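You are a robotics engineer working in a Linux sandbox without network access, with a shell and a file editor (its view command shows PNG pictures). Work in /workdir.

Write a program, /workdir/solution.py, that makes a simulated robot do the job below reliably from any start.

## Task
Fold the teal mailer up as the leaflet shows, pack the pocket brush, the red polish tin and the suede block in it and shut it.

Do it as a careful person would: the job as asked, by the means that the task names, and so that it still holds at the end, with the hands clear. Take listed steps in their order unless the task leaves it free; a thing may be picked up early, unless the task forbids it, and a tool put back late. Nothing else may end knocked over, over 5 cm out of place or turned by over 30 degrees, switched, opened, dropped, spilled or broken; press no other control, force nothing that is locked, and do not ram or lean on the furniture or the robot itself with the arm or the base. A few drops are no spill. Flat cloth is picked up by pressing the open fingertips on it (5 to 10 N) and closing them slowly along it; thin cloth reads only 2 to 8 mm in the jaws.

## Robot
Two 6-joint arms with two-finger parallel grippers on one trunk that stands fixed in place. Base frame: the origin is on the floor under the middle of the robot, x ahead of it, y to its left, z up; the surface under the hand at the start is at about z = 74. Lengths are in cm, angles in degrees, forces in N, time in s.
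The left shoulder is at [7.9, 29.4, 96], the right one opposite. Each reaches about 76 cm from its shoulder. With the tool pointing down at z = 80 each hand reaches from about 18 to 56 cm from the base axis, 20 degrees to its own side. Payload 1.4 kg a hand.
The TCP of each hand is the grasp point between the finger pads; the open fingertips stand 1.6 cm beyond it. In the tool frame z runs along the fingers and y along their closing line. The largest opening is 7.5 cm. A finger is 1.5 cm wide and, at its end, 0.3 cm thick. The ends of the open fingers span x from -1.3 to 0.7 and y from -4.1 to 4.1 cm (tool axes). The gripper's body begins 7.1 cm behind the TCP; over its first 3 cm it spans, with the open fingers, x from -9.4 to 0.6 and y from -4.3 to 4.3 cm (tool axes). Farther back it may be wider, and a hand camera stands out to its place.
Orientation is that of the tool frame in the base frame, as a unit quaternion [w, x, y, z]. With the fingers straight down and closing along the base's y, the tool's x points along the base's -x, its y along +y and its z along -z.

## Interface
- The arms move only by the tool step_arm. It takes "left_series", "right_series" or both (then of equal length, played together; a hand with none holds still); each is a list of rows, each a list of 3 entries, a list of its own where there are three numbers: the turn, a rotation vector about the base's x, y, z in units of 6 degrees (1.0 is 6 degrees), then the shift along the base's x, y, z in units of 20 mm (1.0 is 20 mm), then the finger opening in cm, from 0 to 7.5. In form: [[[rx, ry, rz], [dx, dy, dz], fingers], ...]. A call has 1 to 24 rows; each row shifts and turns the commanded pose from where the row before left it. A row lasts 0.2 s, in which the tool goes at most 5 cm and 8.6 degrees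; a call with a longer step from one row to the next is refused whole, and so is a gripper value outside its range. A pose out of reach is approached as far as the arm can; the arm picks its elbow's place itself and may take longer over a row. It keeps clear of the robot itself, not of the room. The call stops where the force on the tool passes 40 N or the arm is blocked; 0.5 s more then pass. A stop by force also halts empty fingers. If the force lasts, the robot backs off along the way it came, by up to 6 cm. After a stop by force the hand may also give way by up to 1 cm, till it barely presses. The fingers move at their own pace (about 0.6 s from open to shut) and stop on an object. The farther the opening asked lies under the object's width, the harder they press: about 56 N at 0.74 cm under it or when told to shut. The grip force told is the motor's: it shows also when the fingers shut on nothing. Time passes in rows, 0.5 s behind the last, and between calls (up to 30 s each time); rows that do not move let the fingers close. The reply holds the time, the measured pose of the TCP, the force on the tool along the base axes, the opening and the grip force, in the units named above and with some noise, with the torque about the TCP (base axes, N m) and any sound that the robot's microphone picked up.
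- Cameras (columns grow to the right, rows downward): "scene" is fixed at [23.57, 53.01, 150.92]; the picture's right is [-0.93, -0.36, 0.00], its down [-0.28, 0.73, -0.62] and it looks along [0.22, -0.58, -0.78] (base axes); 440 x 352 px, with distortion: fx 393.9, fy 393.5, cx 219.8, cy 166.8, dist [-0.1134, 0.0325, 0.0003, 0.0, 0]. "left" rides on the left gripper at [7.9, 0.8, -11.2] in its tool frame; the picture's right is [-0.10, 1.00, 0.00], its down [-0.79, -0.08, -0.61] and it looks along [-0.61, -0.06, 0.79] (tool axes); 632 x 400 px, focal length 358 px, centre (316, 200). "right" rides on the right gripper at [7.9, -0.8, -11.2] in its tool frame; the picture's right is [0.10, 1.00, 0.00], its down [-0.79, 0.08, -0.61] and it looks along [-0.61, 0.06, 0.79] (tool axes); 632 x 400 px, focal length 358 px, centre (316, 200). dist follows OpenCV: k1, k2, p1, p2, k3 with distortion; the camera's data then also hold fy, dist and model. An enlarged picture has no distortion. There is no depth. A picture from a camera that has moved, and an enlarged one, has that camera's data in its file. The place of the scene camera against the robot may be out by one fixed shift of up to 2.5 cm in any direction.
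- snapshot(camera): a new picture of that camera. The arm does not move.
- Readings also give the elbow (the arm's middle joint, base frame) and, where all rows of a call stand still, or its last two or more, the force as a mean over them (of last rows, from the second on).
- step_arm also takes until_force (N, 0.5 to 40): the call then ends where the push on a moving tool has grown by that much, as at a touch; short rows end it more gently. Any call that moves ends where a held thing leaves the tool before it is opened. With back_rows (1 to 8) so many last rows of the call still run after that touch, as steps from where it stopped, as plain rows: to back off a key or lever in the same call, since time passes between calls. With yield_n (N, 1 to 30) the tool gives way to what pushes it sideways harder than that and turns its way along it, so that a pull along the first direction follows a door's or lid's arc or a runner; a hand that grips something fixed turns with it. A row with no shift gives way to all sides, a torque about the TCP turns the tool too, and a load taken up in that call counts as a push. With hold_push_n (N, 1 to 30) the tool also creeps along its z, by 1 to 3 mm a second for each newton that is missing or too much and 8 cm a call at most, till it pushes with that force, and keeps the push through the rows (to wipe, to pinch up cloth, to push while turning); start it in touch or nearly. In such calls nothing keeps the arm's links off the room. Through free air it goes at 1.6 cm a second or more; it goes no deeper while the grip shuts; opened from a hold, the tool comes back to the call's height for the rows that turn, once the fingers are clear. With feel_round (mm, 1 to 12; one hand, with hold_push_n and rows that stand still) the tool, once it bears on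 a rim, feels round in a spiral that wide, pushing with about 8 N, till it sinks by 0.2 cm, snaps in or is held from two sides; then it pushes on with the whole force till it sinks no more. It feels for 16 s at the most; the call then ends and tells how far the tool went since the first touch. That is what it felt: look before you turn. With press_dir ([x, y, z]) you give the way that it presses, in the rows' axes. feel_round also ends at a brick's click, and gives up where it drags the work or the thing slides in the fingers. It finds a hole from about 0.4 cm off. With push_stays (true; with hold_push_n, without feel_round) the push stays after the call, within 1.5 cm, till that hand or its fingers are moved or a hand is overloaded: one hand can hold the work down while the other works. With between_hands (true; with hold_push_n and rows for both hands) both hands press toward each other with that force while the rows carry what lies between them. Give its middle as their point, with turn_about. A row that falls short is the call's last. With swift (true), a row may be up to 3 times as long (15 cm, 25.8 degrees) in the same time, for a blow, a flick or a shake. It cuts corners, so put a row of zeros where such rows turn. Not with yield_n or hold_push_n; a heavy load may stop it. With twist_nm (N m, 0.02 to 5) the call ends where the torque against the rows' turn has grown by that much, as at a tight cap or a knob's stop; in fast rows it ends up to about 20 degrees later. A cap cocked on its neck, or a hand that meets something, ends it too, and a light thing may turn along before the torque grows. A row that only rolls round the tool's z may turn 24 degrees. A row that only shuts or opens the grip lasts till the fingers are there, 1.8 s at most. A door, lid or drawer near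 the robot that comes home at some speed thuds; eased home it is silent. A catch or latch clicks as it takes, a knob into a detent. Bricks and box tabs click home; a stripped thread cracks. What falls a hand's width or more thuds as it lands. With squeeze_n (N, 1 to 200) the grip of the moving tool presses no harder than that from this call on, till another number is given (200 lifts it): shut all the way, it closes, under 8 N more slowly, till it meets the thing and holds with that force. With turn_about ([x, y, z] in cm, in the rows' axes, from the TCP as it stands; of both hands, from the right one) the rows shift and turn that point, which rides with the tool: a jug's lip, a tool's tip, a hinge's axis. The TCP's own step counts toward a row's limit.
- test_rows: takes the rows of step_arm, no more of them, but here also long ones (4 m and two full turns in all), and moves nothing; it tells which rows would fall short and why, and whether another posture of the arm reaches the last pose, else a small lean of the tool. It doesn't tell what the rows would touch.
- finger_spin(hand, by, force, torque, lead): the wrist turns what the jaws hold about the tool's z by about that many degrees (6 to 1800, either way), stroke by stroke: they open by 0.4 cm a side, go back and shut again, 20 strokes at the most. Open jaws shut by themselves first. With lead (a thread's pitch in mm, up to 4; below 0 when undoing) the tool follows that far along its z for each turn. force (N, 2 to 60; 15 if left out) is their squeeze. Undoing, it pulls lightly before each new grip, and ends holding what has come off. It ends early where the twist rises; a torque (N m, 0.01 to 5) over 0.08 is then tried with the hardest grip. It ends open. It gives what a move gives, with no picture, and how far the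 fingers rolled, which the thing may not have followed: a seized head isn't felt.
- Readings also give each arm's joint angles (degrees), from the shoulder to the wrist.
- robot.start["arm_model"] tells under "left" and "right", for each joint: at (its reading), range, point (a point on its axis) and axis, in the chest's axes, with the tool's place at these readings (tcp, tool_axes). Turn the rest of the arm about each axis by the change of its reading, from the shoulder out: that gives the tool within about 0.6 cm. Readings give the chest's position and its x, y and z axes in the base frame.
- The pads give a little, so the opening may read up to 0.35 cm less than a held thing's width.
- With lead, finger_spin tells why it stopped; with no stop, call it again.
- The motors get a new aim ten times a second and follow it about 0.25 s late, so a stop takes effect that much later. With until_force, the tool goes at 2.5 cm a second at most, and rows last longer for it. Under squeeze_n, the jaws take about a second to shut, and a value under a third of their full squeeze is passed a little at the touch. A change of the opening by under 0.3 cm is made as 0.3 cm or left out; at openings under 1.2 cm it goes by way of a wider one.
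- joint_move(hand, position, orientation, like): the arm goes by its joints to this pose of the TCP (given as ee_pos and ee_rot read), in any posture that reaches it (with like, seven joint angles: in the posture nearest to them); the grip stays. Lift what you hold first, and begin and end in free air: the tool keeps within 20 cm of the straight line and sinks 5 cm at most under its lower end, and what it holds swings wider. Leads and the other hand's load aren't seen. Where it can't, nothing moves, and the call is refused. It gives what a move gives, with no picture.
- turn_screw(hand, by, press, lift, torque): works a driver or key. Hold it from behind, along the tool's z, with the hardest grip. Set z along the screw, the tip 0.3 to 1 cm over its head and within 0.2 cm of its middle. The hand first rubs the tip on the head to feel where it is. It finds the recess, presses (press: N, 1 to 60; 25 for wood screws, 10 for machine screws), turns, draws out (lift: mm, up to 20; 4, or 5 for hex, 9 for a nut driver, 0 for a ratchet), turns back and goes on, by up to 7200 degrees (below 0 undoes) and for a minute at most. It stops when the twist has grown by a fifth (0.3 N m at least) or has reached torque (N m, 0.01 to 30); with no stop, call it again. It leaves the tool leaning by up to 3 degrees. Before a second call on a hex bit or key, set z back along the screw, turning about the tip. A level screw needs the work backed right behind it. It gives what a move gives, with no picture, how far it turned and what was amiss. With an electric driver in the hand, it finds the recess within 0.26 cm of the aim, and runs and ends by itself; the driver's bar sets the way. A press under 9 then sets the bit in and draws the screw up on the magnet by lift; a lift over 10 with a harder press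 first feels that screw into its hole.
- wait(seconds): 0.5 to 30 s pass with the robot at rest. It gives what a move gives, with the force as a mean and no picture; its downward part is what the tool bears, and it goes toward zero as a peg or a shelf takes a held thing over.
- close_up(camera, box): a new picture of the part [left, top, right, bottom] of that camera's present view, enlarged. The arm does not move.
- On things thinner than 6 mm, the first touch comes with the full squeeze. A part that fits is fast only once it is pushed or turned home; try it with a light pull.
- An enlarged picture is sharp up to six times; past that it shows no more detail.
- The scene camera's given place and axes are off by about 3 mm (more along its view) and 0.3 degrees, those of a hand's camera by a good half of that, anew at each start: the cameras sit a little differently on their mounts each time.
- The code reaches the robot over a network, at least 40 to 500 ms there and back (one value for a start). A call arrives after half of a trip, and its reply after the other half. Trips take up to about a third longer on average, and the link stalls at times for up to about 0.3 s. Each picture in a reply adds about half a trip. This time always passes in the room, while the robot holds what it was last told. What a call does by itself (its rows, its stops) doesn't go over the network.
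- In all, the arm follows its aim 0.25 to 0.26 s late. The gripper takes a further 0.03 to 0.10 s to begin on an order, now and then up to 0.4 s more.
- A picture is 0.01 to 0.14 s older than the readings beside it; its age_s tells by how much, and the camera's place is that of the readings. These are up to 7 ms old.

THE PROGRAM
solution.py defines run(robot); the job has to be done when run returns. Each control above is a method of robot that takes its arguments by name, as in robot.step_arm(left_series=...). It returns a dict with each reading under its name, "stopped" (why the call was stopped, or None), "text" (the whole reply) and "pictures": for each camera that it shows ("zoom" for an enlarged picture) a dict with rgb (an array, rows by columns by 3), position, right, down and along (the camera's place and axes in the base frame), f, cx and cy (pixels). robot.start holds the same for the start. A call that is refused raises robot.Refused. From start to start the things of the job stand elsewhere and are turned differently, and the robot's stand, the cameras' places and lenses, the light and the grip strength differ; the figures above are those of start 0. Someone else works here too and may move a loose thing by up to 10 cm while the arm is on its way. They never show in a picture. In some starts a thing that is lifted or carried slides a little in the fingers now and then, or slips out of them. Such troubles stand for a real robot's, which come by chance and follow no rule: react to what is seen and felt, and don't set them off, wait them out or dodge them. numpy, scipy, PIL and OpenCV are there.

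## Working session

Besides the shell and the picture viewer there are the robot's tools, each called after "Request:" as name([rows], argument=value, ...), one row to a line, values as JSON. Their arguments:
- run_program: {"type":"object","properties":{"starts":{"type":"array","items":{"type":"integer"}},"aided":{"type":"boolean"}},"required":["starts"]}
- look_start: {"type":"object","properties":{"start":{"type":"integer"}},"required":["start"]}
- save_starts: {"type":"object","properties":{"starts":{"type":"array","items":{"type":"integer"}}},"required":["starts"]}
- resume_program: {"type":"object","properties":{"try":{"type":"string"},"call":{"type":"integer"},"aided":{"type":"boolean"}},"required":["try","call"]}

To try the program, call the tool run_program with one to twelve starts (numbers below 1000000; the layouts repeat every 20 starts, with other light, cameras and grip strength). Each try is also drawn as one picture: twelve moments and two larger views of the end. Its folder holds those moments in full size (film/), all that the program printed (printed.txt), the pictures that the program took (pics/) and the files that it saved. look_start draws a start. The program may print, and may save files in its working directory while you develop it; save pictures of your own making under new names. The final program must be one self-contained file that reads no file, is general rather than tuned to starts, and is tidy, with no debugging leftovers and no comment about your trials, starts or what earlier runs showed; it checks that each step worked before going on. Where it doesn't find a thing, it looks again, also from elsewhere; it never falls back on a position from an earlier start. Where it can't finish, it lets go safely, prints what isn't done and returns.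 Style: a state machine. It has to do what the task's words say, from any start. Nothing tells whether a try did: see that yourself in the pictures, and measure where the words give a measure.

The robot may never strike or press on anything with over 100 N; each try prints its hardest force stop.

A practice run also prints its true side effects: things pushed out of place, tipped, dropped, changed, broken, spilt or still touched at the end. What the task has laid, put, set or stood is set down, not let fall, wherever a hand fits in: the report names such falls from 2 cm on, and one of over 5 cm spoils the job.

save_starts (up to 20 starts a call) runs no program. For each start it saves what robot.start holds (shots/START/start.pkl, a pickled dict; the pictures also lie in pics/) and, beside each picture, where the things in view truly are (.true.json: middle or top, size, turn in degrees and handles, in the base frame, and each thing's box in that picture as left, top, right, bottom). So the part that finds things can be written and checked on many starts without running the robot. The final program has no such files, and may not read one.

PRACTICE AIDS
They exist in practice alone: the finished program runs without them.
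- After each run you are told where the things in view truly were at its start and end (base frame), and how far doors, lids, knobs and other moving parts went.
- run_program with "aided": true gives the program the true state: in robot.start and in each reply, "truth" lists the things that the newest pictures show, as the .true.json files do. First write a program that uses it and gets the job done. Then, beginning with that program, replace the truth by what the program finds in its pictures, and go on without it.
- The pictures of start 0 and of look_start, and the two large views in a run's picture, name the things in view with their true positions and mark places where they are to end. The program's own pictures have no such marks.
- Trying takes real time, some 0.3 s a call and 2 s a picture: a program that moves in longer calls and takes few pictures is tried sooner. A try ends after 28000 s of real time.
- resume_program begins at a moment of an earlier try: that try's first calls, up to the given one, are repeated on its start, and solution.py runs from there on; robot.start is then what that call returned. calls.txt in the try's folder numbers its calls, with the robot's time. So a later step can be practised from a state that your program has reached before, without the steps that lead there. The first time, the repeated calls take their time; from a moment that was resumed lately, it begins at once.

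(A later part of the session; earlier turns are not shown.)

```bash
cd /workdir; cat dev/src/h_fold.py
```

```text
# ---------------------------------------------------------------- front and back wall

BOX_PLACE = {'x': 43.0, 'y': 0.0}
BACK_CREASE, FRONT_CREASE = vec(4.85, 0, 0.1), vec(-4.85, 0, CARD / 2)
WALL = 5.16


def lift_off(bench, hand):
    bench.back_off(hand, 10, rise=1.0)


def press_down(bench, hand, spot, R, force):
    """Holds the blank down with a fingertip."""
    spot = spot + (CARD + lowest_corner(R)) * Z
    bench.fly(hand, spot - 10 * R[:, 2], R, 0)
    bench.take_hold(hand, 'floor', lift_off)
    bench.go(hand, Stop(spot + 0.5 * Z))
    bench.go(hand, Stop(spot, push=-force * Z), PAUSE, pace=0.5)


def claw_front(bench, hand, top=25):
    """Lifts the front wall's edge off the table: one finger bears on the floor while the other claws at the edge."""
    side = bench.lid_side
    span, heel = WALL + 0.9, vec(-3.95, -2.5 * side, CARD)
    R, down = pointing(-Z, side * Y), -19 * Z
    toward_heel = np.sign(R[:, 1] @ X)

    def pose(angle, gap, lift=0.0):
        tilt = turn(angle * Y)
        return heel - tilt @ X * gap / 2 + lift * Z, tilt @ R

    bench.fly(hand, pose(-1.3, span + 0.7, 8)[0], R, span + 0.7)
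    hand.finger = toward_heel * (span + 0.7) * 0.15
    bench.go(hand, Stop(*pose(-1.3, span + 0.7, 0.4)), Stop(*pose(-1.3, span + 0.7), push=down), pace=1.5)
    bench.go(hand, Stop(*pose(-1.3, span), span - 0.8), PAUSE, PAUSE, PAUSE, pace=0.1, squeeze_n=12)
    hand.finger = toward_heel * span / 2
    bench.go(hand, *(Stop(*pose(angle, span - 0.1), span - 1) for angle in np.linspace(-1.3, top, 5)[1:]), pace=1)
    bench.go(hand, Stop(*pose(top, OPEN), OPEN, -3 * Z), Stop(*pose(0.8 * top, OPEN, 1.5), push=NO_PUSH),
             Stop(*pose(0, OPEN, 8.5)), pace=1.5, squeeze_n=FULL_SQUEEZE)
    bench.expect({'front': max(9, bench.mailer['front'])})


def loosen_front(bench):
    hand = bench.hands[-bench.lid_side]
    bench.home(bench.other(hand))
    claw_front(bench, hand)


def loosen_back(bench):
    """Bends the back crease by lifting the front end; with the floor pressed down again, the lid then stands up."""
    side = bench.lid_side
    holder, lifter = bench.hands[side], bench.hands[-side]
    blade, b = slanted(-X, 55, side * Y), -2.5 * side
    press_down(bench, holder, 7 * X, slanted(X, 40, side * Y), 14)
    edge = vec(-4.85 - WALL, b, -0.05)
    bench.fly(lifter, edge - 1.3 * X + 2 * Z - 5 * blade[:, 2], blade, 0)
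    bench.go(lifter, Stop(edge - 1.3 * X + 1.2 * Z), Stop(edge - 1.3 * X), pace=1)
    bench.go(lifter, Stop(edge + 0.7 * X), pace=0.6)
    arc = Arc(BACK_CREASE + b * Y, -X, Z, ramp([0, 15], [14.1, 13.8]), blade, 0.25)
    bench.sweep(lifter, arc, (0, 15, 30, 48), ramp([0, 15, 30], [4, 20, 12]))
    bench.go(lifter, *arc.stops(48, 10, step=15), Stop(vec(-12, b, 2.5)), Stop(vec(-13, b, 8)))
    bench.release(holder)
    bench.expect({'back': 17})
    hold_floor(bench, lifter)


def hold_floor(bench, hand):
    """Holds the floor down from over the front wall, with the hand low enough for the lid to come over it."""
    foot = slanted(-X, 60, bench.lid_side * Y)

    def slide_out(bench, hand):
        bench.go(hand, Stop(push=NO_PUSH), Stop(vec(-4.8, 0, 1.2)), Stop(vec(-4.8, 0, 1.2) - 12 * foot[:, 2]))

    if not bench.holds_by(hand, 'floor'):
        bench.fly(hand, vec(-3.8, 0, 5.5) - 6 * foot[:, 2], foot, 0)
        bench.take_hold(hand, 'floor', slide_out)
        bench.go(hand, Stop(vec(-3.3, 0, 4)), Stop(vec(-3.8, 0, 0.7)), pace=1)
        bench.go(hand, Stop(vec(-3.8, 0, 0.45), push=-10 * Z))


def lid_end_height(mailer):
    return mailer.points(np.array([list(PANELS).index('tuck')]), vec(24, 0, 0)[None])[0, 2] - TABLE


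def raise_back(bench):
    """Folds the back wall far over, so that it springs back to upright."""
    side, start = bench.lid_side, bench.mailer['back']
    lifter, holder = bench.hands[side], bench.hands[-side]
    blade = slanted(X, 55, side * Y)
    arc = Arc(BACK_CREASE, X, Z, ramp([0, 50, 75, 115], [17, 17, 12, 4.5]), blade, 0.25)
    hold_floor(bench, holder)
    if start < 40:
        height = min(2.0, lid_end_height(bench.mailer) - 1.8)
        bench.fly(lifter, vec(26, 0, height + 1), blade, 0)
        bench.go(lifter, Stop(vec(21.5, 0, height)))
        angles = [10, 30, 50, 75, 95, 115, 139]
    else:
        bench.fly(lifter, arc.place(start - 25), blade, 0)
        angles = [start - 25] + [angle for angle in (75, 95, 115, 139) if angle > start - 15]
    bench.expect({'back': 100})
    bench.sweep(lifter, arc, angles, ramp([15, 40], [0, 11]), gain=0.3, most=11)
    bench.go(lifter, Stop(push=vec(-1.5, 0, -3)))
    bench.release(holder)
    try:
        for first, last in ((139, 150), (150, 158), (158, 167)):
            bench.go(lifter, *arc.stops(first, last, ramp([135, 142, 150, 160, 167], [12, 18, 50, 95, 120]),
                                        ramp([135, 148, 160], [1.2, 3.5, 4]), step=4), pace=1.5)
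    except Halted:
        pass
    back = arc._replace(radius=4.3)
    bench.go(lifter, *back.stops(160, 70, step=18), Stop(vec(10, 0, 5)), Stop(vec(14, 0, 7)))
    bench.expect({'back': 92, 'lid': 4, part(LEFT, 'back ear'): -42, part(RIGHT, 'back ear'): -42})


def on_front(angle, height, b):
    return FRONT_CREASE + vec(-height * cos(angle), b, height * sin(angle))


def carry(bench, hand, goal):
    """Slides the mailer, which the hand holds, to the goal."""
    held, (place, R) = bench.holds[hand], hand.goal
    place, R = held.mailer.axes.T @ (place - held.mailer.place), held.mailer.axes.T @ R
    steps = steps_to(bench.mailer, goal)
    way = on_the_way(held.mailer, steps, 7)[1:]
    bench.body.play({hand: hand.line([Stop(mailer.at(place), mailer.axes @ R) for mailer in way], 2, 7.5)})
    bench.holds[hand], bench.mailer = held._replace(mailer=way[-1]), bench.mailer.moved(steps)


def raise_front(bench):
    """Pinches the front wall, stands it up and swings the mailer round by it, its front to the robot."""
    side, start = bench.lid_side, bench.mailer['front']
    hand, b, gap = bench.hands[-side], -3 * side, 2.5

    def pinch(angle, height=3.7):
        return on_front(angle, height, b), slanted(-X, 90 - angle, side * Y)

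    def slip_off(bench, hand):
        bench.go(hand, Stop(*pinch(70), push=NO_PUSH), Stop(*pinch(60), 3), PAUSE, PAUSE, Stop(*pinch(60, 10)),
                 squeeze_n=FULL_SQUEEZE)

    bench.home(bench.other(hand))
    if start < 25:
        start, R, up = 29, pinch(29)[1], vec(sin(29), 0, cos(29))
        lower_tip = [vec(a, b, z) + gap / 2 * up for a, z in ((-11.5, 2), (-11.5, 1.2), (-11.3, 0.05), (-8.9, 0.05))]
        bench.fly(hand, lower_tip[0] - 4 * R[:, 2], R, gap)
        bench.go(hand, Stop(lower_tip[1]), Stop(lower_tip[2]), pace=1)
        bench.go(hand, Stop(lower_tip[3]), pace=0.6)
        bench.go(hand, Stop(on_front(20, 3.8, b) + 0.5 * up, opening=1.2), Stop(*pinch(29), 0), PAUSE, PAUSE, PAUSE,
                 squeeze_n=40)
    else:
        start = max(start, 40)
        bench.fly(hand, *pinch(start, 10), 3.5)
        bench.go(hand, Stop(*pinch(start)), Stop(opening=0), *[PAUSE] * 4, squeeze_n=40)
    bench.take_hold(hand, 'front edge', slip_off)
    bench.go(hand, *(Stop(*pinch(angle), push=-3 * Z) for angle in np.linspace(start, 103, 11)[1:]),
             Stop(*pinch(90), push=NO_PUSH))
    bench.expect({'front': 90})
    carry(bench, hand, Mailer({**BOX_PLACE, 'heading': 15 * side}))
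    bench.release(hand)
    bench.expect({'front': 52})


def front_grip(hand, angle, height=1.1):
    return (on_front(angle, height, 5.3 * hand.side),
            turn((angle - 90) * Y) @ leaning(0, 20 * hand.side, hand.side * Y))


def tilt_front(bench, hand, first, last):
    bench.go(hand, *(Stop(*front_grip(hand, angle), push=-12 * Z) for angle in np.linspace(first, last, 5)[1:]), PAUSE)
    bench.expect({'front': last})


def hold_front(bench, hand):
    """Holds the mailer down by the foot of its front wall, with that wall upright and square to the robot."""
    def slip_off(bench, hand):
        rest = 85 if bench.locked else 68
        place, R = front_grip(hand, rest)
        bench.go(hand, Stop(push=-3 * Z), Stop(place, R, push=NO_PUSH), Stop(opening=1.5), PAUSE,
                 Stop(place - R[:, 2], opening=3.2), PAUSE, Stop(place - 8 * R[:, 2]), squeeze_n=FULL_SQUEEZE)
        bench.expect({'front': 90 if bench.locked else 55})

    if bench.holds_by(hand, 'front'):
        return
    if bench.holds:
        free_hands(bench)
        bench.look(hand, {'front': (30, 95)})
    start = np.clip(bench.mailer['front'] + 5, 55, 90)
    bench.fly(hand, *front_grip(hand, start, 9), 3.6)
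    bench.take_hold(hand, 'front', slip_off)
    bench.go(hand, Stop(*front_grip(hand, start, 2.7)))
    bench.go(hand, Stop(opening=1.5), Stop(*front_grip(hand, start, 1.2)), Stop(opening=0), PAUSE, PAUSE, PAUSE,
             pace=0.6, squeeze_n=25)
    bench.go(hand, *(Stop(*front_grip(hand, angle), push=-3 * Z) for angle in np.linspace(start, 90, 5)[1:]))
    bench.expect({'front': 90})
    square = Mailer({**BOX_PLACE, 'heading': 0})
    if np.abs(square.points()[CARD_PANEL == 0] - bench.mailer.points()[CARD_PANEL == 0]).max() > 1:
        bench.go(hand, Stop(push=NO_PUSH))
        carry(bench, hand, square)
    bench.go(hand, Stop(push=-12 * Z), PAUSE)
    bench.look(bench.other(hand))


def free_hands(bench):
    for hand in list(bench.holds):
        bench.release(hand)
        bench.home(hand)


# ---------------------------------------------------------------- ears and side walls

SIDE_WALL = ('outer', 'top', 'inner')
WALL_JAWS = leaning(-28, 0, -X)


def wall_grip(hand):
    return vec(-0.6, 7.84 * hand.side, 2.6), WALL_JAWS


def hold_wall(bench, hand):
    """Holds the mailer down by the finished side wall on the hand's side."""
    place, R = wall_grip(hand)

    def slip_off(bench, hand):
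        bench.go(hand, Stop(push=NO_PUSH), Stop(opening=2.5), PAUSE, PAUSE, Stop(place - 7 * R[:, 2]),
                 squeeze_n=FULL_SQUEEZE)

    if bench.holds_by(hand, 'wall'):
        return
    free_hands(bench)
    bench.fly(hand, place - 6 * R[:, 2], R, 3)
    bench.take_hold(hand, 'wall', slip_off)
    bench.go(hand, Stop(place), Stop(opening=0), PAUSE, PAUSE, PAUSE, squeeze_n=20)
    bench.go(hand, Stop(push=-11 * Z), PAUSE)
    bench.look(bench.other(hand))


def hold_for(bench, side):
    """Has the other hand hold the mailer for work on this side."""
    (hold_wall if part(-side, 'outer') in bench.locked else hold_front)(bench, bench.hands[-side])


def push_ear(bench, hand, wall, R, angles, moment):
    side, inward = hand.side, X if wall == 'front' else -X
    arc = Arc(vec(0, 7.84 * side, 1.6) - 4.85 * inward, side * Y, inward, 3.3, R, 0.4)
    behind = arc.place(angles[0]) - 1.5 * arc.outward(angles[0] + 90) - 1.5 * inward * (angles[0] < -45)
    bench.fly(hand, behind + 5 * side * Y + 3 * Z, value_at(angles[0], R), 0)
    bench.go(hand, Stop(behind), Stop(arc.place(angles[0])))
    bench.sweep(hand, arc, angles, moment, gain=0.3, most=4)
    rest = angles[-1] / 2
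    bench.go(hand, *arc.stops(angles[-1], rest - 15, step=20), Stop(arc.place(rest - 15) + 3 * side * Y + 2 * Z))
    bench.expect({part(side, f'{wall} ear'): rest})


def fold_ear(bench, side, wall):
    """Folds an ear far over, so that it springs back to nearly square."""
    def blade(angle):
        out = level(side * np.interp(angle, [0, 90, 168], [100, 85, 80]))
        return slanted(out, 45, out)

    hand, now = bench.hands[side], bench.mailer[part(side, f'{wall} ear')]
    if wall == 'front':
        push_ear(bench, hand, wall, blade, (min(now - 30, 20), 45, 90, 157), ramp([-10, 10, 40], [0, 4, 3.5]))
        return
    if now < 40:
        push_ear(bench, hand, wall, leaning(0, 55 * side, -X), (min(now, 0) - 30, 0, 50, 105),
                 ramp([-50, -20, 40], [0, 4, 3.5]))
    push_ear(bench, hand, wall, turn(-30 * Y) @ leaning(0, 47 * side, -X) @ turn(90 * side * Z), (20, 90, 157),
             ramp([45, 75], [0, 3.5]))


def roll_wall(bench, side):
    """Stands the outer wall up and rolls the inner wall over the ears and down inside."""
    def at(b, z, a=0.0):
        return vec(a, b * side, z)

    hand, holder = bench.hands[side], bench.hands[-side]
    by_front = bench.holds_by(holder, 'front')
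    blade = slanted(side * Y, 55, -X)
    arc = Arc(at(8.08, 0.1), side * Y, Z, 7.1, blade, 0.0)
    if bench.mailer[part(side, 'outer')] < 20:
        grip, R = front_grip(holder, 90) if by_front else wall_grip(holder)
        lift, roll = (1.0, 3) if by_front else (0.6, 4)
        bench.fly(hand, at(21, 2, -1.5) - 5 * blade[:, 2], blade, 0)
        bench.go(hand, Stop(at(20.5, 1.5, -1.5)), Stop(at(20.2, 0.3, -1.5)), pace=1.5)
        bench.go(holder, Stop(push=NO_PUSH), Stop(grip + lift * Z, turn(roll * side * X) @ R), PAUSE, pace=0.3)
        bench.go(hand, Stop(at(17.9, 0.3, -1.5)), Stop(at(17.6, 1.7, -1)), pace=1)
        bench.go(holder, Stop(grip, R), Stop(push=-12 * Z), pace=0.3)
        if by_front:
            tilt_front(bench, holder, 90, 78)
        bench.go(hand, Stop(at(16.8, 2.6), push=at(-1.5, 1.5)), Stop(at(15.6, 2.3), push=at(-2.5, 1)),
                 Stop(at(14.9, 2.2), push=at(-2.5, 1.5)), pace=0.7)
        angles = (17, 40, 70, 90)
    else:
        arc = arc._replace(radius=4.5)
        bench.fly(hand, arc.place(12) + 6 * side * Y + Z, blade, 0)
        bench.go(hand, Stop(arc.place(12)))
        if by_front:
            tilt_front(bench, holder, 90, 78)
        angles = (12, 50, 90)
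    bench.expect({part(side, 'outer'): 90})
    bench.sweep(hand, arc, angles, ramp([20, 40, 70], [14, 10, 10]), most=12)
    if by_front:
        tilt_front(bench, holder, 78, 91)

    inner_finger = np.sign(WALL_JAWS[:, 1] @ at(-1, 0))

    def tip(b, z, gap, push=NO_PUSH, R=WALL_JAWS):
        return Stop(at(b, z, -0.3) - inner_finger * gap / 2 * R[:, 1], R, gap, push)

    bench.go(hand, tip(9.5, 7.6, 0, R=leaning(-15, 35 * side, -X)), tip(10.8, 8.5, 0), tip(10.8, 8.5, OPEN), PAUSE,
             pace=1)
    hand.finger = inner_finger * OPEN / 2
    bench.go(hand, tip(8, 8.8, OPEN, at(-2, 0)), tip(5.8, 8.2, OPEN, at(-2, -1)), PAUSE, tip(4.3, 6.2, OPEN, at(-1, -2)),
             PAUSE, tip(4.5, 4, OPEN, at(0, -2.3)), PAUSE, tip(5.1, 2.4, OPEN, at(1, -2)), PAUSE, pace=1)
    hand.finger = 0.0
    bench.expect({part(side, name): 90 for name in (*SIDE_WALL, 'front ear', 'back ear')})
    bench.go(hand, Stop(at(8.2, 2, -0.3), opening=5, push=-Z), PAUSE, squeeze_n=10)


def straddle_wall(bench, side):
    """Stands up a wall that is rolled but has sprung out, and brings the fingers down on both sides of it."""
    def outer_tip(b, z, gap, lean, push=NO_PUSH):
        R = turn(-lean * side * X) @ WALL_JAWS
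        outward = R[:, 1] * np.sign(R[1, 1] * side)
        return Stop(vec(-0.3, b * side, z) - gap / 2 * outward, R, gap, push)

    hand = bench.hands[side]
    bench.fly(hand, *outer_tip(18, 6, 6.5, 35)[:3])
    bench.go(hand, outer_tip(13, 2.6, 6.5, 35), outer_tip(8.4, 3.2, 6.5, 35, -2 * side * Y), PAUSE,
             outer_tip(8.3, 3, 4.8, 15, -2 * side * Y), outer_tip(8.3, 2, 4.2, 0, -side * Y), PAUSE, pace=1, squeeze_n=10)
    bench.expect({part(side, name): 90 for name in SIDE_WALL})


def lock_wall(bench, side):
    """Squeezes the rolled wall at its foot, drags its tab down into the slot and presses on its top till it clicks."""
    def at(b, z):
        return vec(-0.3, b * side, z)

    hand, jaws = bench.hands[side], WALL_JAWS
    bench.go(hand, Stop(at(7.1, 1.4), None, 2.6, NO_PUSH), PAUSE, PAUSE, Stop(at(7.5, 1.3), opening=1.2), PAUSE, PAUSE,
             Stop(at(7.85, 1.3), opening=0), PAUSE, PAUSE, PAUSE, squeeze_n=10)
    for squeeze in (18, 28, 40, 52):
        if hand.gap > 0.85:
            bench.go(hand, PAUSE, PAUSE, PAUSE, squeeze_n=squeeze)
    closed = 0.4 < hand.gap <= 0.85
    if closed:
        bench.go(hand, PAUSE, PAUSE, Stop(push=-12 * Z), PAUSE, squeeze_n=8)
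        bench.go(hand, Stop(push=-8 * Z), PAUSE, PAUSE, squeeze_n=4)
    bench.go(hand, Stop(push=NO_PUSH), Stop(opening=2.5 if closed else OPEN), PAUSE, PAUSE,
             Stop(at(7.85, 2.2) - 7 * jaws[:, 2]), squeeze_n=FULL_SQUEEZE)
    if closed:
        top = at(7.84, 5.3 + lowest_corner(jaws))
        bench.go(hand, Stop(top + 2 * Z, opening=0), PAUSE, PAUSE, Stop(top + 0.4 * Z))
        bench.go(hand, Stop(top, push=-14 * Z), PAUSE, Stop(push=NO_PUSH), Stop(top + 4 * Z), pace=0.8)
```

```bash
cd /workdir; for s in 6 7; do echo == $s; n=$(grep -n "roll_wall" runs/079_start$s/trace.txt | head -1 | cut -d: -f1); sed -n "$((n-4)),$((n+36))p" runs/079_start$s/trace.txt | cut -c1-190; done
```

```text
== 6
280   fold_ears:9/check |r e[0 0.1 0.2] F[-1 -1 3] g7.5 | 
281  saw fold_ears:9/check [43.7 0.4 362.4] d[-0.2 0.9 0.4] RFE=92(88) m56/0.97 0.3s
281 STATE fold_ears t=554 
281 STATE lock_side_walls t=554 
282   roll_wall:12/fly |r e[-0.1 0 -0.2] F[1 -1 2] g0.0 | 
283   roll_wall:13 |r e[-0.2 0.1 0.2] F[0 1 -1] g0.0 | 
284   roll_wall:14 |l e[0.1 -0.1 0.2] F[0 0 1] g0.1 | M[43.9 -0.3 0.8 2 5 ] F=85 LO=2
285   roll_wall:15 |r e[-0.3 -0.1 -0.3] F[0 1 1] g0.0 | RO=3
286   roll_wall:16 |l e[-0.1 0 0 ] F[0 0 -13] g0.1 | M[43.9 -0.1 0.1 2 0 ] F=90 RO=8 RT=4 RI=4
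287   tilt_front:1 |l e[-0.1 0 0 ] F[0 0 -12] g0.1 | F=78
288   roll_wall:19 |r e[-0.2 0.6 0.6] F[0 2 1] g0.0 | RO=22 RT=11 RI=10
289   roll_wall:30/sweep |r e[-0.1 0.3 0.3] F[0 2 -0] g0.0 | RO=40 RT=6 RI=5
290   roll_wall:30/sweep |r e[-0.2 0.2 0.1] F[-1 1 -0] g0.0 | RO=69 RBE=85
291   roll_wall:30/sweep |r e[-0.3 0.1 0 ] F[1 2 -1] g0.0 | RO=88 RBE=89
292   tilt_front:1 |l e[0 0.1 0 ] F[0 0 -11] g0.1 | F=90 RFE=89
293   roll_wall:39 |r e[-0.1 -0.2 0.1] F[0 0 -0] g7.5 | RO=75 RBE=86
294   roll_wall:42 |r e[-0.6 -0.7 -0.6] F[0 0 -3] g7.5 | RO=90 RT=77 RI=79 RBE=90
295   roll_wall:46 |r e[-0.4 0 -0.4] F[0 0 0] g5.4 | RO=88
296   lock_wall:6 |r e[-0.1 0.3 0 ] F[-1 -1 2] g1.3 | B=82 LO=1 RI=95
297   lock_wall:10 |r e[-0.1 0 -0.1] F[-1 0 1] g0.6 | RT=71 RI=109
298   lock_wall:13 |r e[-0.4 0 -0.3] F[-1 -1 -9] g0.6 | 
299   lock_wall:14 |r e[-0.3 0 -0.2] F[-1 -1 -5] g0.6 | 
300   lock_wall:15 |r e[-0.2 0.1 0.1] F[0 0 1] g2.5 | RO=51 RT=42 RI=63 RFE=88 RBE=80
301   lock_wall:19 |r e[-0.3 0 -0.1] F[1 0 -2] g0.0 | RO=49 RT=46 RI=70
302   lock_wall:20 |r e[-0.2 0 -0.1] F[-1 0 3] g0.0 | RT=42 RI=63
303   lock_side_walls:18/check |r e[-0.1 0.1 -0.1] F[-1 -1 4] g7.5 | 
305   lock_side_walls:18/check |r e[0.1 -0.2 -0.3] F[-1 0 2] g7.5 | 
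306  saw lock_side_walls:18/check [43.9 0.6 362.8] d[-0.1 0.7 0.8] RO=51 RT=19 RI=84(63) m88/0.88 1.1s
306 STATE fold_ears t=609 
306 STATE lock_side_walls t=609 
307   straddle_wall:8/fly |r e[-0.3 -0.2 -0.1] F[0 0 1] g6.5 | 
308   straddle_wall:9 |r e[0.2 0 0.4] F[-1 0 2] g4.1 | RO=88 RT=52 RI=85 RFE=89 RBE=89
309   lock_wall:6 |r e[0 -0.2 0.2] F[0 0 0] g0.6 | RO=90 RT=70 RI=111
310   lock_wall:13 |r e[-0.2 -0.2 -0.2] F[-2 -1 -7] g0.6 | 
311   lock_wall:14 |r e[-0.1 -0.1 -0.1] F[-2 -1 -4] g0.6 | 
312   lock_wall:15 |r e[0 0.2 0.2] F[-1 -1 1] g2.5 | RO=51 RT=42 RI=65 RFE=88 RBE=80
313   lock_wall:19 |r e[-0.1 -0.2 0 ] F[2 1 -3] g0.0 | RO=49 RT=45 RI=71
314   lock_wall:20 |r e[-0.2 -0.2 0 ] F[-2 -1 5] g0.0 | RO=51 RT=42 RI=65
315   lock_side_walls:18/check |r e[-0.1 0 0.2] F[0 -1 3] g7.5 | 
317   lock_side_walls:18/check |r e[0 -0.1 -0.3] F[0 0 2] g7.5 | 
318  saw lock_side_walls:18/check [43.9 0.6 363 ] d[-0.1 0.7 1 ] RO=52 RT=25 RI=80(65) m89/0.88 0.9s
== 7
256   fold_ears:9/check |l e[0 0 0.1] F[0 0 2] g7.5 | 
257  saw fold_ears:9/check [44 0.2 -2 ] d[-0.4 -0.5 -1 ] LFE=87(86) LBE=81(76) m38/0.91 0.4s
257 STATE fold_ears t=508 
257 STATE lock_side_walls t=508 
258   roll_wall:12/fly |l e[0 -0.1 -0.3] F[1 1 2] g0.0 | 
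259   roll_wall:13 |l e[0 0.2 0.1] F[1 -3 -2] g0.0 | 
260   roll_wall:14 |r e[0.2 0.1 -0.2] F[-1 0 3] g0.1 | M[44 0.5 0.7 -1 5 ] F=84 RO=2
261   roll_wall:15 |l e[-0.2 0.2 -0.3] F[0 -2 -0] g0.0 | M[44 0.3 0.7 -1 5 ] LO=4 LT=2
262   roll_wall:16 |r e[-0.1 0 -0.3] F[0 -1 -11] g0.1 | M[44.1 0.3 0.1 -1 0 ] F=90 LO=7 LT=4 LI=4
263   tilt_front:1 |r e[-0.1 0.1 -0.3] F[-1 -1 -9] g0.1 | F=77
264   roll_wall:19 |l e[-0.1 -0.6 0.8] F[1 -3 -0] g0.0 | LO=22 LT=11 LI=10
265   roll_wall:30/sweep |l e[-0.1 -0.3 0.4] F[1 -2 -1] g0.0 | LO=40 LT=6 LI=5
266   roll_wall:30/sweep |l e[-0.1 -0.1 0.1] F[0 -2 -1] g0.0 | B=80 LO=67 LBE=84
267   roll_wall:30/sweep |l e[-0.1 0 0 ] F[0 -2 -2] g0.0 | L=11 LO=87 LFE=89 LBE=89
268   tilt_front:1 |r e[0 -0.1 -0.3] F[-1 0 -9] g0.1 | F=90
269   roll_wall:39 |l e[0 0 0] F[1 0 -2] g7.5 | LO=75 LBE=86
270   roll_wall:42 |l e[-0.5 0.5 -0.7] F[1 0 -3] g7.5 | LO=90 LT=69 LI=87 LBE=90
271   roll_wall:46 |l e[-0.2 -0.1 -0.4] F[1 0 -1] g5.3 | LO=88 LT=66 LI=91
272   lock_wall:6 |l e[0 -0.2 0 ] F[0 0 0] g0.8 | LO=90 LT=68 LI=110
273   lock_wall:13 |l e[-0.1 0 -0.2] F[0 0 -11] g0.6 | 
274   lock_wall:14 |l e[0 -0.1 -0.2] F[-1 1 -5] g0.6 | 
275   lock_wall:15 |l e[0.1 0 -0.1] F[-1 0 2] g2.5 | LO=51 LT=39 LI=64 LBE=80
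276   lock_wall:19 |l e[0 -0.3 0 ] F[2 0 -4] g0.0 | LO=49 LT=43 LI=74 LFE=87
277   lock_wall:20 |l e[-0.2 -0.2 -0.2] F[-1 1 4] g0.0 | LT=39 LI=64
278   lock_side_walls:18/check |l e[0 0.1 0.1] F[-1 1 3] g7.5 | 
280   lock_side_walls:18/check |l e[0.1 0.1 -0.3] F[0 0 1] g7.5 | 
281  saw lock_side_walls:18/check [43.9 -0.2 -1.4] d[-0.2 -0.5 -0.4] LO=51 LT=20 LI=80(64) m102/0.99 1.1s
281 STATE fold_ears t=563 
281 STATE lock_side_walls t=563 
282   straddle_wall:8/fly |l e[-0.2 0 -0.3] F[0 0 0] g6.5 | 
283   straddle_wall:9 |l e[0.4 0 0.5] F[-1 0 3] g4.1 | LO=87 LT=50 LI=86 LFE=89 LBE=89
284   lock_wall:6 |l e[0.1 0.1 0.2] F[0 0 -0] g0.6 | LO=90 LT=65 LI=115
285   lock_wall:13 |l e[0 0.2 0.1] F[0 0 -11] g0.6 | 
286   lock_wall:14 |l e[0 0.2 0.1] F[0 0 -7] g0.6 | 
287   lock_wall:15 |l e[0 0 0.1] F[0 0 1] g2.5 | LO=51 LT=39 LI=68 LFE=88 LBE=80
288   lock_wall:19 |l e[0 0 0.2] F[2 0 -5] g0.0 | LO=50 LT=41 LI=73
289   lock_wall:20 |l e[-0.2 -0.1 -0.1] F[-1 1 4] g0.0 | LT=37 LI=68
290   lock_side_walls:18/check |l e[-0.1 0.2 0 ] F[-1 1 4] g7.5 | 
292   lock_side_walls:18/check |l e[-0.1 0 -0.2] F[0 0 1] g7.5 | 
293  saw lock_side_walls:18/check [43.9 -0.2 -1.6] d[-0.3 -0.5 -0.6] LO=51 LT=29 LI=74(68) RFE=91(86) m90/0.97 1.1s
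293 STATE fold_ears t=595 
```

```bash
cd /workdir; for d in 079_start2 079_start3 079_start8 073_start5 073_start0 074_start4 075_start17; do echo == $d; grep -E "roll_wall:4[26]|lock_wall:(6|10|13|14|15|20)|straddle_wall:9|NOTE" runs/$d/trace.txt | cut -c1-130 | head -17; done; cat dev/src/b_mailer.py | sed -n 1,60p
```

```text
== 079_start2
291   roll_wall:42 |r e[-0.5 -0.4 -0.4] F[1 0 -5] g7.5 | RO=90 RT=98 RI=54 RBE=90
292   roll_wall:46 |r e[-0.2 0.1 -0.2] F[1 0 -0] g5.9 | RI=53
293   lock_wall:6 |r e[0.1 0.6 0.2] F[0 -1 1] g1.7 | RT=93 RI=72
294   lock_wall:10 |r e[0.1 0.1 0.1] F[0 0 1] g0.6 | RT=73 RI=108
295   lock_wall:13 |r e[-0.1 0.1 0 ] F[0 0 -11] g0.6 | 
296   lock_wall:14 |r e[0 0.1 0 ] F[-1 0 -6] g0.6 | RT=77 RI=103
297   lock_wall:15 |r e[0.2 0.1 0.1] F[0 0 0] g2.5 | RT=79 RI=100
299 NOTE {'heard': 'click'}
299   lock_wall:20 |r e[-0.1 0 -0.1] F[-1 -1 3] g0.0 | RT=92 RI=88
321   roll_wall:42 |l e[-0.5 0.5 -0.5] F[0 1 -2] g7.5 | LO=90 LT=103 LI=49 LFE=90
322   roll_wall:46 |l e[-0.1 0 -0.3] F[0 0 1] g6.0 | 
323   lock_wall:6 |l e[0 -0.6 0.1] F[-1 1 2] g1.8 | LT=96 LI=68
324   lock_wall:10 |l e[0 0 0.1] F[-1 0 2] g0.6 | LT=74 LI=106
325   lock_wall:13 |l e[-0.2 0 -0.1] F[-1 0 -10] g0.6 | 
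326   lock_wall:14 |l e[-0.2 0 -0.1] F[-1 1 -5] g0.7 | LT=82 LI=98
327   lock_wall:15 |l e[0 0 0.1] F[-1 1 2] g2.5 | LI=96 RT=93
329 NOTE {'heard': 'click'}
== 079_start3
288   roll_wall:42 |r e[-0.7 -0.6 -0.8] F[0 -1 -1] g7.5 | RO=90 RT=97 RI=56 RBE=90
289   roll_wall:46 |r e[-0.4 -0.1 -0.5] F[-1 -1 3] g6.0 | RI=55
290   lock_wall:6 |r e[0 0.4 -0.1] F[-2 -1 4] g1.9 | RI=66
291   lock_wall:10 |r e[0 -0.2 -0.1] F[-2 0 4] g0.6 | RT=72 RI=108
292   lock_wall:13 |r e[-0.2 -0.3 -0.2] F[-2 0 -8] g0.6 | 
293   lock_wall:14 |r e[-0.2 -0.2 -0.2] F[-2 0 -4] g0.6 | RT=78 RI=103
294   lock_wall:15 |r e[-0.1 -0.1 -0.1] F[-2 -1 5] g2.5 | RI=100
296 NOTE {'heard': 'click'}
296   lock_wall:20 |r e[-0.3 -0.1 -0.2] F[-3 -1 6] g0.0 | RT=95 RI=84
318   roll_wall:42 |l e[-0.7 0.4 -0.4] F[0 1 -2] g7.5 | LO=90 LT=103 LI=49
319   roll_wall:46 |l e[-0.4 -0.1 -0.2] F[0 1 1] g6.0 | 
320   lock_wall:6 |l e[-0.1 -0.7 0.2] F[-1 2 3] g1.8 | LT=98 LI=66
321   lock_wall:10 |l e[-0.1 -0.3 0.3] F[-1 1 2] g0.8 | LT=73 LI=104
322   lock_wall:13 |l e[-0.3 -0.1 0 ] F[0 1 -10] g0.6 | LI=107
323   lock_wall:14 |l e[-0.2 -0.1 0 ] F[-1 1 -4] g0.7 | LT=82 LI=98
324   lock_wall:15 |l e[-0.2 0.1 0.1] F[-1 0 2] g2.5 | LI=97
326 NOTE {'heard': 'click'}
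== 079_start8
272   roll_wall:42 |l e[-0.5 0.4 -0.9] F[0 1 -2] g7.5 | LO=90 LT=96 LI=58 LBE=90
273   roll_wall:46 |l e[0 -0.4 -0.3] F[1 0 -2] g5.5 | LI=55
274   lock_wall:6 |l e[0.2 -0.4 0.1] F[0 1 1] g1.6 | LT=87 LI=80
275   lock_wall:10 |l e[0.2 0 0 ] F[0 0 -0] g0.6 | LT=73 LI=108
276   lock_wall:13 |l e[0 0 -0.2] F[0 0 -11] g0.6 | 
277   lock_wall:14 |l e[0 0 -0.1] F[0 0 -7] g0.7 | LT=78 LI=103
278   lock_wall:15 |l e[0.1 0 0 ] F[-1 0 2] g2.5 | LI=100
280 NOTE {'heard': 'click'}
280   lock_wall:20 |l e[-0.1 0.2 -0.3] F[-2 1 5] g0.0 | LT=94 LI=86
302   roll_wall:42 |r e[-0.2 -0.4 -0.6] F[1 0 -5] g7.5 | RO=90 RT=104 RI=49 RFE=90
303   roll_wall:46 |r e[-0.1 0.3 -0.6] F[1 0 -1] g6.3 | RI=46
304   lock_wall:6 |r e[0.2 0.5 -0.1] F[0 -1 2] g1.6 | RT=88 RI=79
305   lock_wall:10 |r e[0.1 0.1 -0.1] F[0 0 -0] g0.6 | RT=74 RI=106
306   lock_wall:13 |r e[-0.1 0.1 -0.4] F[0 0 -11] g0.6 | 
307   lock_wall:14 |r e[0 0.1 -0.3] F[0 0 -7] g0.7 | RT=81 RI=100
308   lock_wall:15 |r e[0.1 0.1 -0.1] F[-1 -1 1] g2.5 | RI=97
310 NOTE {'heard': 'click'}
== 073_start5
335   roll_wall:42 |l e[-0.4 0.6 -0.5] F[1 0 -5] g7.5 | LO=90 LT=85 LI=69 LBE=90
336   roll_wall:46 |l e[-0.1 -0.1 -0.3] F[0 0 -0] g5.1 | 
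337   lock_wall:6 |l e[0.1 -0.3 0.1] F[0 0 -1] g3.4 | LI=66
340 NOTE {'heard': 'click'}
344   lock_wall:15 |l e[-0.1 -0.1 -0.1] F[1 0 -3] g0.0 | 
367   roll_wall:42 |r e[-0.3 -0.7 -0.5] F[0 0 -4] g7.5 | RO=90 RT=104 RI=50 RFE=90
368   roll_wall:46 |r e[-0.1 0 -0.2] F[0 0 1] g6.0 | RI=47
369   lock_wall:6 |r e[0 0.1 0.1] F[-1 -1 2] g4.2 | RT=102
376   lock_wall:15 |r e[-0.1 -0.1 -0.1] F[1 1 -3] g0.0 | 
377 NOTE {'heard': 'click'}
== 073_start0
296   roll_wall:42 |l e[-0.6 0.6 -0.6] F[1 0 -3] g7.5 | LO=90 LT=85 LI=68 LBE=90
297   roll_wall:46 |l e[-0.3 -0.3 -0.5] F[0 1 0] g5.4 | LO=88 LT=80
298   lock_wall:6 |l e[-0.2 -0.1 -0.2] F[0 0 1] g2.5 | LO=90 LT=83 LI=75
305   lock_wall:15 |l e[-0.1 0 0 ] F[1 0 -4] g0.0 | 
306 NOTE {'heard': 'click'}
328   roll_wall:42 |r e[-0.2 -0.7 -0.6] F[0 0 -3] g7.5 | RO=90 RT=103 RI=52 RFE=90
329   roll_wall:46 |r e[0.1 -0.1 -0.3] F[0 0 1] g5.7 | 
330   lock_wall:6 |r e[0.3 0.2 0 ] F[0 0 1] g3.9 | RT=101 RI=49
337   lock_wall:15 |r e[0.2 0.1 -0.1] F[0 0 -2] g0.0 | RT=61 RI=57 RBE=85
414   roll_wall:42 |r e[-1.2 -1.1 -0.9] F[2 0 -4] g7.5 | RFE=86 RBE=86
415   roll_wall:46 |r e[-0.3 -0.3 -0.4] F[0 0 1] g5.7 | RO=56
416   lock_wall:6 |r e[-0.3 -0.9 0.2] F[1 2 -2] g5.0 | RO=65 RT=32 RI=70
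423   lock_wall:15 |r e[-1.7 -1.3 -1.2] F[1 1 1] g4.8 | M[44.3 -2.8 1.4 0 9 ] LT=95 LI=85 RO=80 RT=-3
431 NOTE {'the right forearm leant on something, up to 8 N': ''}
433 NOTE {'the right forearm leant on something, up to 7 N': ''}
450   roll_wall:42 |r e[-1.3 -1.1 -0.7] F[2 1 -4] g7.5 | RFE=86 RBE=86
451   roll_wall:46 |r e[-0.5 -0.5 -0.3] F[0 0 2] g6.2 | 
== 074_start4
267   roll_wall:42 |r e[-0.4 -0.6 -0.5] F[1 0 -5] g7.5 | RO=90 RT=94 RI=54 RBE=90
268   roll_wall:46 |r e[-0.1 0 -0.3] F[0 0 -0] g6.0 | RI=52
269   lock_wall:6 |r e[0.2 0.1 0.1] F[0 0 0] g1.7 | RT=90 RI=76
270   lock_wall:10 |r e[0.2 -0.3 0.1] F[0 1 -0] g0.6 | LO=1 RT=74 RI=107
271   lock_wall:13 |r e[-0.1 -0.3 -0.3] F[-1 0 -9] g0.6 | RT=80 RI=101
272   lock_wall:14 |r e[0 -0.3 -0.2] F[-1 0 -5] g0.6 | 
273   lock_wall:15 |r e[0 -0.1 0.1] F[0 0 -0] g2.5 | RI=98
275 NOTE {'heard': 'click'}
275   lock_wall:20 |r e[-0.1 -0.1 -0.2] F[-1 0 4] g0.0 | RT=97 RI=82
297   roll_wall:42 |l e[-0.3 0.5 -0.5] F[0 0 -3] g7.5 | LO=90 LT=104 LI=49 LFE=90
298   roll_wall:46 |l e[-0.1 0 -0.4] F[0 0 1] g6.0 | LI=47
299   lock_wall:6 |l e[0.2 -0.8 0.1] F[0 1 0] g2.2 | LI=58
300   lock_wall:10 |l e[0.2 -0.3 0.1] F[-1 1 1] g1.1 | LT=75 LI=98
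301   lock_wall:10 |l e[0.2 0 0.1] F[-1 0 1] g0.6 | LI=105
302   lock_wall:13 |l e[-0.1 -0.1 -0.1] F[-1 0 -11] g0.6 | LI=104
303   lock_wall:14 |l e[0 -0.1 -0.1] F[-1 0 -6] g0.6 | LT=80 LI=101
304   lock_wall:15 |l e[0 -0.1 -0.1] F[-1 1 2] g2.5 | LT=82 LI=98
== 075_start17
377 NOTE {'the right forearm leant on something, up to 4 N': ''}
377   straddle_wall:9 |r e[0.2 0 0.3] F[-2 -1 5] g4.1 | B=84 RO=88 RT=62 RI=74 RBE=89
378   lock_wall:6 |r e[0.2 -0.1 0.2] F[-1 0 2] g0.7 | RT=72 RI=109
379   lock_wall:13 |r e[-0.1 -0.2 0 ] F[-2 -1 -8] g0.6 | RT=80 RI=101
380   lock_wall:14 |r e[0 -0.1 0 ] F[-2 -1 -4] g0.6 | 
381   lock_wall:15 |r e[0 0 -0.2] F[-2 -2 6] g2.5 | RI=99
383 NOTE {'heard': 'click'}
383   lock_wall:20 |r e[0 0.1 -0.1] F[-2 -1 6] g0.0 | RT=95 RI=84
405   roll_wall:42 |l e[-0.3 0.4 -0.6] F[1 0 -5] g7.5 | LO=90 LT=103 LI=46 LFE=90
406   roll_wall:46 |l e[-0.3 -0.1 -0.3] F[1 0 -1] g6.3 | LI=44 RT=97
407   lock_wall:6 |l e[0.1 -0.3 0.2] F[-1 1 2] g1.8 | LT=94 LI=72
408   lock_wall:10 |l e[0.1 0.2 0.2] F[-1 0 1] g0.6 | LT=72 LI=108
409   lock_wall:13 |l e[-0.1 0.2 0 ] F[-1 0 -9] g0.6 | LT=77 LI=104
410   lock_wall:14 |l e[0 0.2 0 ] F[-1 0 -5] g0.6 | LT=81 LI=99
411   lock_wall:15 |l e[0.1 0.1 0 ] F[-1 0 2] g2.5 | LI=97
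413 NOTE {'heard': 'click'}
413   lock_wall:20 |l e[-0.1 0.2 -0.1] F[-1 0 3] g0.0 | LT=94 LI=85

# ---------------------------------------------------------------- the mailer's shape

CARD = 0.16


def mirrored(points):
    return points + [(x, -y) for x, y in points[::-1]]


def part(side, name):
    return f'{SIDE_NAME[side]} {name}'


def build_panels():
    """name -> (parent, point on the crease, direction from the crease outward, outline) on the flat blank."""
    notch = [(-10.01 + 1.05 * cos(angle), 1.05 * sin(angle)) for angle in (15, 45, 70, 90)]
    corner = [(22.0 + 2.1 * sin(angle), 4.72 + 2.1 * cos(angle)) for angle in (0, 22, 45, 68, 90)]
    ear = [(5.1, 7.84), (5.1, 11.85), (5.5, 12.22), (8.3, 12.22), (9.75, 9.75), (9.85, 7.84)]
    wing = [(10.25, 7.25), (10.3, 7.8), (10.55, 8.5), (11.37, 9.6), (12.68, 10.69), (14.15, 11.62),
            (17.45, 11.62), (18.95, 7.25)]
    panels = {
        'floor': (None, None, None, mirrored([(-4.85, 8.08), (4.85, 8.08)])),
        'front': ('floor', -4.85 * X, -X, mirrored(notch + [(-10.01, 7.84), (-4.85, 7.84)])),
        'back': ('floor', 4.85 * X, X, mirrored([(4.85, 7.84), (10.04, 7.84)])),
        'lid': ('back', 10.04 * X, X, mirrored([(10.04, 7.25), (19.43, 7.25)])),
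        'tuck': ('lid', 19.43 * X, X, mirrored([(19.43, 6.82)] + corner)),
    }
    for side in (LEFT, RIGHT):
        for name, parent, y, outline in (
                ('outer', 'floor', 8.08, [(-4.9, 8.08), (-4.9, 13.28), (4.9, 13.28), (4.9, 8.08)]),
                ('top', part(side, 'outer'), 13.28, [(-4.62, 13.28), (-4.6, 13.77), (4.6, 13.77), (4.62, 13.28)]),
                ('inner', part(side, 'top'), 13.77, [(-4.6, 13.77), (-4.32, 18.76), (4.32, 18.76), (4.6, 13.77)]),
                ('front ear', 'front', 7.84, [(-x, y) for x, y in ear]),
                ('back ear', 'back', 7.84, ear),
                ('wing', 'lid', 7.25, wing)):
            panels[part(side, name)] = parent, side * y * Y, side * Y, [(x, side * y) for x, y in outline]
    return panels


PANELS = build_panels()
CREASES = list(PANELS)[1:]


def panel_frames(folds):
    """name -> (R, shift) that carry a point of the flat blank to its folded place in the mailer's frame."""
    frames = {'floor': (np.eye(3), CARD / 2 * Z)}
    for name in CREASES:
        parent, crease, outward, _ = PANELS[name]
        R, shift = frames[parent]
        own = turn(np.array([outward[1], -outward[0], 0]) * folds.get(name, 0.0))
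        frames[name] = R @ own, shift + R @ (crease - own @ crease)
    return frames


def outline_samples(spacing):
    """Panel index, place and outward direction of points along every panel's outline."""
    samples = []
    for index, (*_, outline) in enumerate(PANELS.values()):
        corners = np.array([(x, y, 0) for x, y in outline])
```

```bash
cd /workdir; for d in 079_start6 079_start7 079_start2 079_start3 079_start8 073_start5 073_start0; do echo "== $d"; grep -v " saw\|MISS" runs/$d/trace.txt | grep -E " B=" | awk '{o=$1" "$2; for(i=3;i<=NF;i++) if($i~/^(B|L|[LR]BE|[LR]O)=/) o=o" "$i; print o}' | sed -n '/raise_back:2[0-9]/,/pack/p' | sed 's/raise_back/rb/;s/push_ear/pe/;s/roll_wall/rw/;s/lock_wall/lw/;s/\/sweep//' | head -24 | tr '\n' ';'; echo; done
```

```text
== 079_start6
179 rb:21 B=148 LBE=-11 RBE=-11;180 rb:21 B=154 LBE=-25 RBE=-25;181 rb:21 B=167 LBE=-57 RBE=-57;182 rb:26 B=96 LBE=-39 RBE=-39;191 raise_front:19 B=91;238 pe:6 B=84 LBE=156;296 lw:6 B=82 LO=1;
== 079_start7
175 rb:21 B=148 LBE=-10 RBE=-10;176 rb:21 B=154 LBE=-25 RBE=-25;177 rb:21 B=167 LBE=-58 RBE=-58;178 rb:26 B=98 LBE=-39 RBE=-39;187 raise_front:19 B=93 L=10;202 hold_front:26 B=89 L=14;233 hold_front:20 B=86 L=15;234 hold_front:26 B=82 L=18;266 rw:30 B=80 LO=67 LBE=84;
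== 079_start2
196 rb:21 B=148 LBE=-11 RBE=-11;197 rb:21 B=154 LBE=-26 RBE=-26;198 rb:21 B=167 LBE=-61 RBE=-61;199 rb:26 B=97 LBE=-40 RBE=-40;208 raise_front:19 B=94;219 hold_front:18 B=92;235 pe:6 B=84 LBE=159;259 pe:5 B=87 RBE=-27;267 pe:6 B=84 RBE=158;300 lock_side_walls:18/check B=88;453 fold_tuck:6 B=90;517 shut_lid:28 B=92 L=78;
== 079_start3
193 rb:21 B=149 LBE=-13 RBE=-13;194 rb:21 B=155 LBE=-27 RBE=-27;195 rb:21 B=168 LBE=-73 RBE=-73;196 rb:26 B=97 LBE=-40 RBE=-40;205 raise_front:19 B=92;232 pe:6 B=85 LBE=155;257 pe:6 B=87 RBE=24;284 rw:30 B=84 RO=69 RBE=86;297 lock_side_walls:18/check B=88;484 shut_lid:28 B=92 L=78;
== 079_start8
177 rb:21 B=148 LBE=-12 RBE=-12;178 rb:21 B=154 LBE=-28 RBE=-28;179 rb:21 B=168 LBE=-64 RBE=-64;180 rb:26 B=96 LBE=-39 RBE=-39;189 raise_front:19 B=92;200 hold_front:18 B=90;216 pe:6 B=84 RBE=157;243 pe:6 B=86 LBE=110;281 lock_side_walls:18/check B=88 L=2;459 fold_tuck:6 B=90;523 shut_lid:28 B=92 L=80;
== 073_start5
240 rb:21 B=148 LBE=-11 RBE=-11;241 rb:21 B=153 LBE=-24 RBE=-24;242 rb:21 B=165 LBE=-49 RBE=-49;243 rb:26 B=94 LBE=-37 RBE=-37;252 raise_front:19 B=89;279 pe:6 B=82 RBE=161;346 lock_side_walls:18/check B=88;517 shut_lid:33 B=91 L=63;
== 073_start0
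201 rb:21 B=148 LBE=-11 RBE=-11;202 rb:21 B=154 LBE=-26 RBE=-26;203 rb:21 B=168 LBE=-59 RBE=-59;204 rb:26 B=95 LBE=-38 RBE=-39;213 raise_front:19 B=92;240 pe:6 B=83 RBE=156;307 lock_side_walls:18/check B=88;680 slip_off:3 B=90;
```

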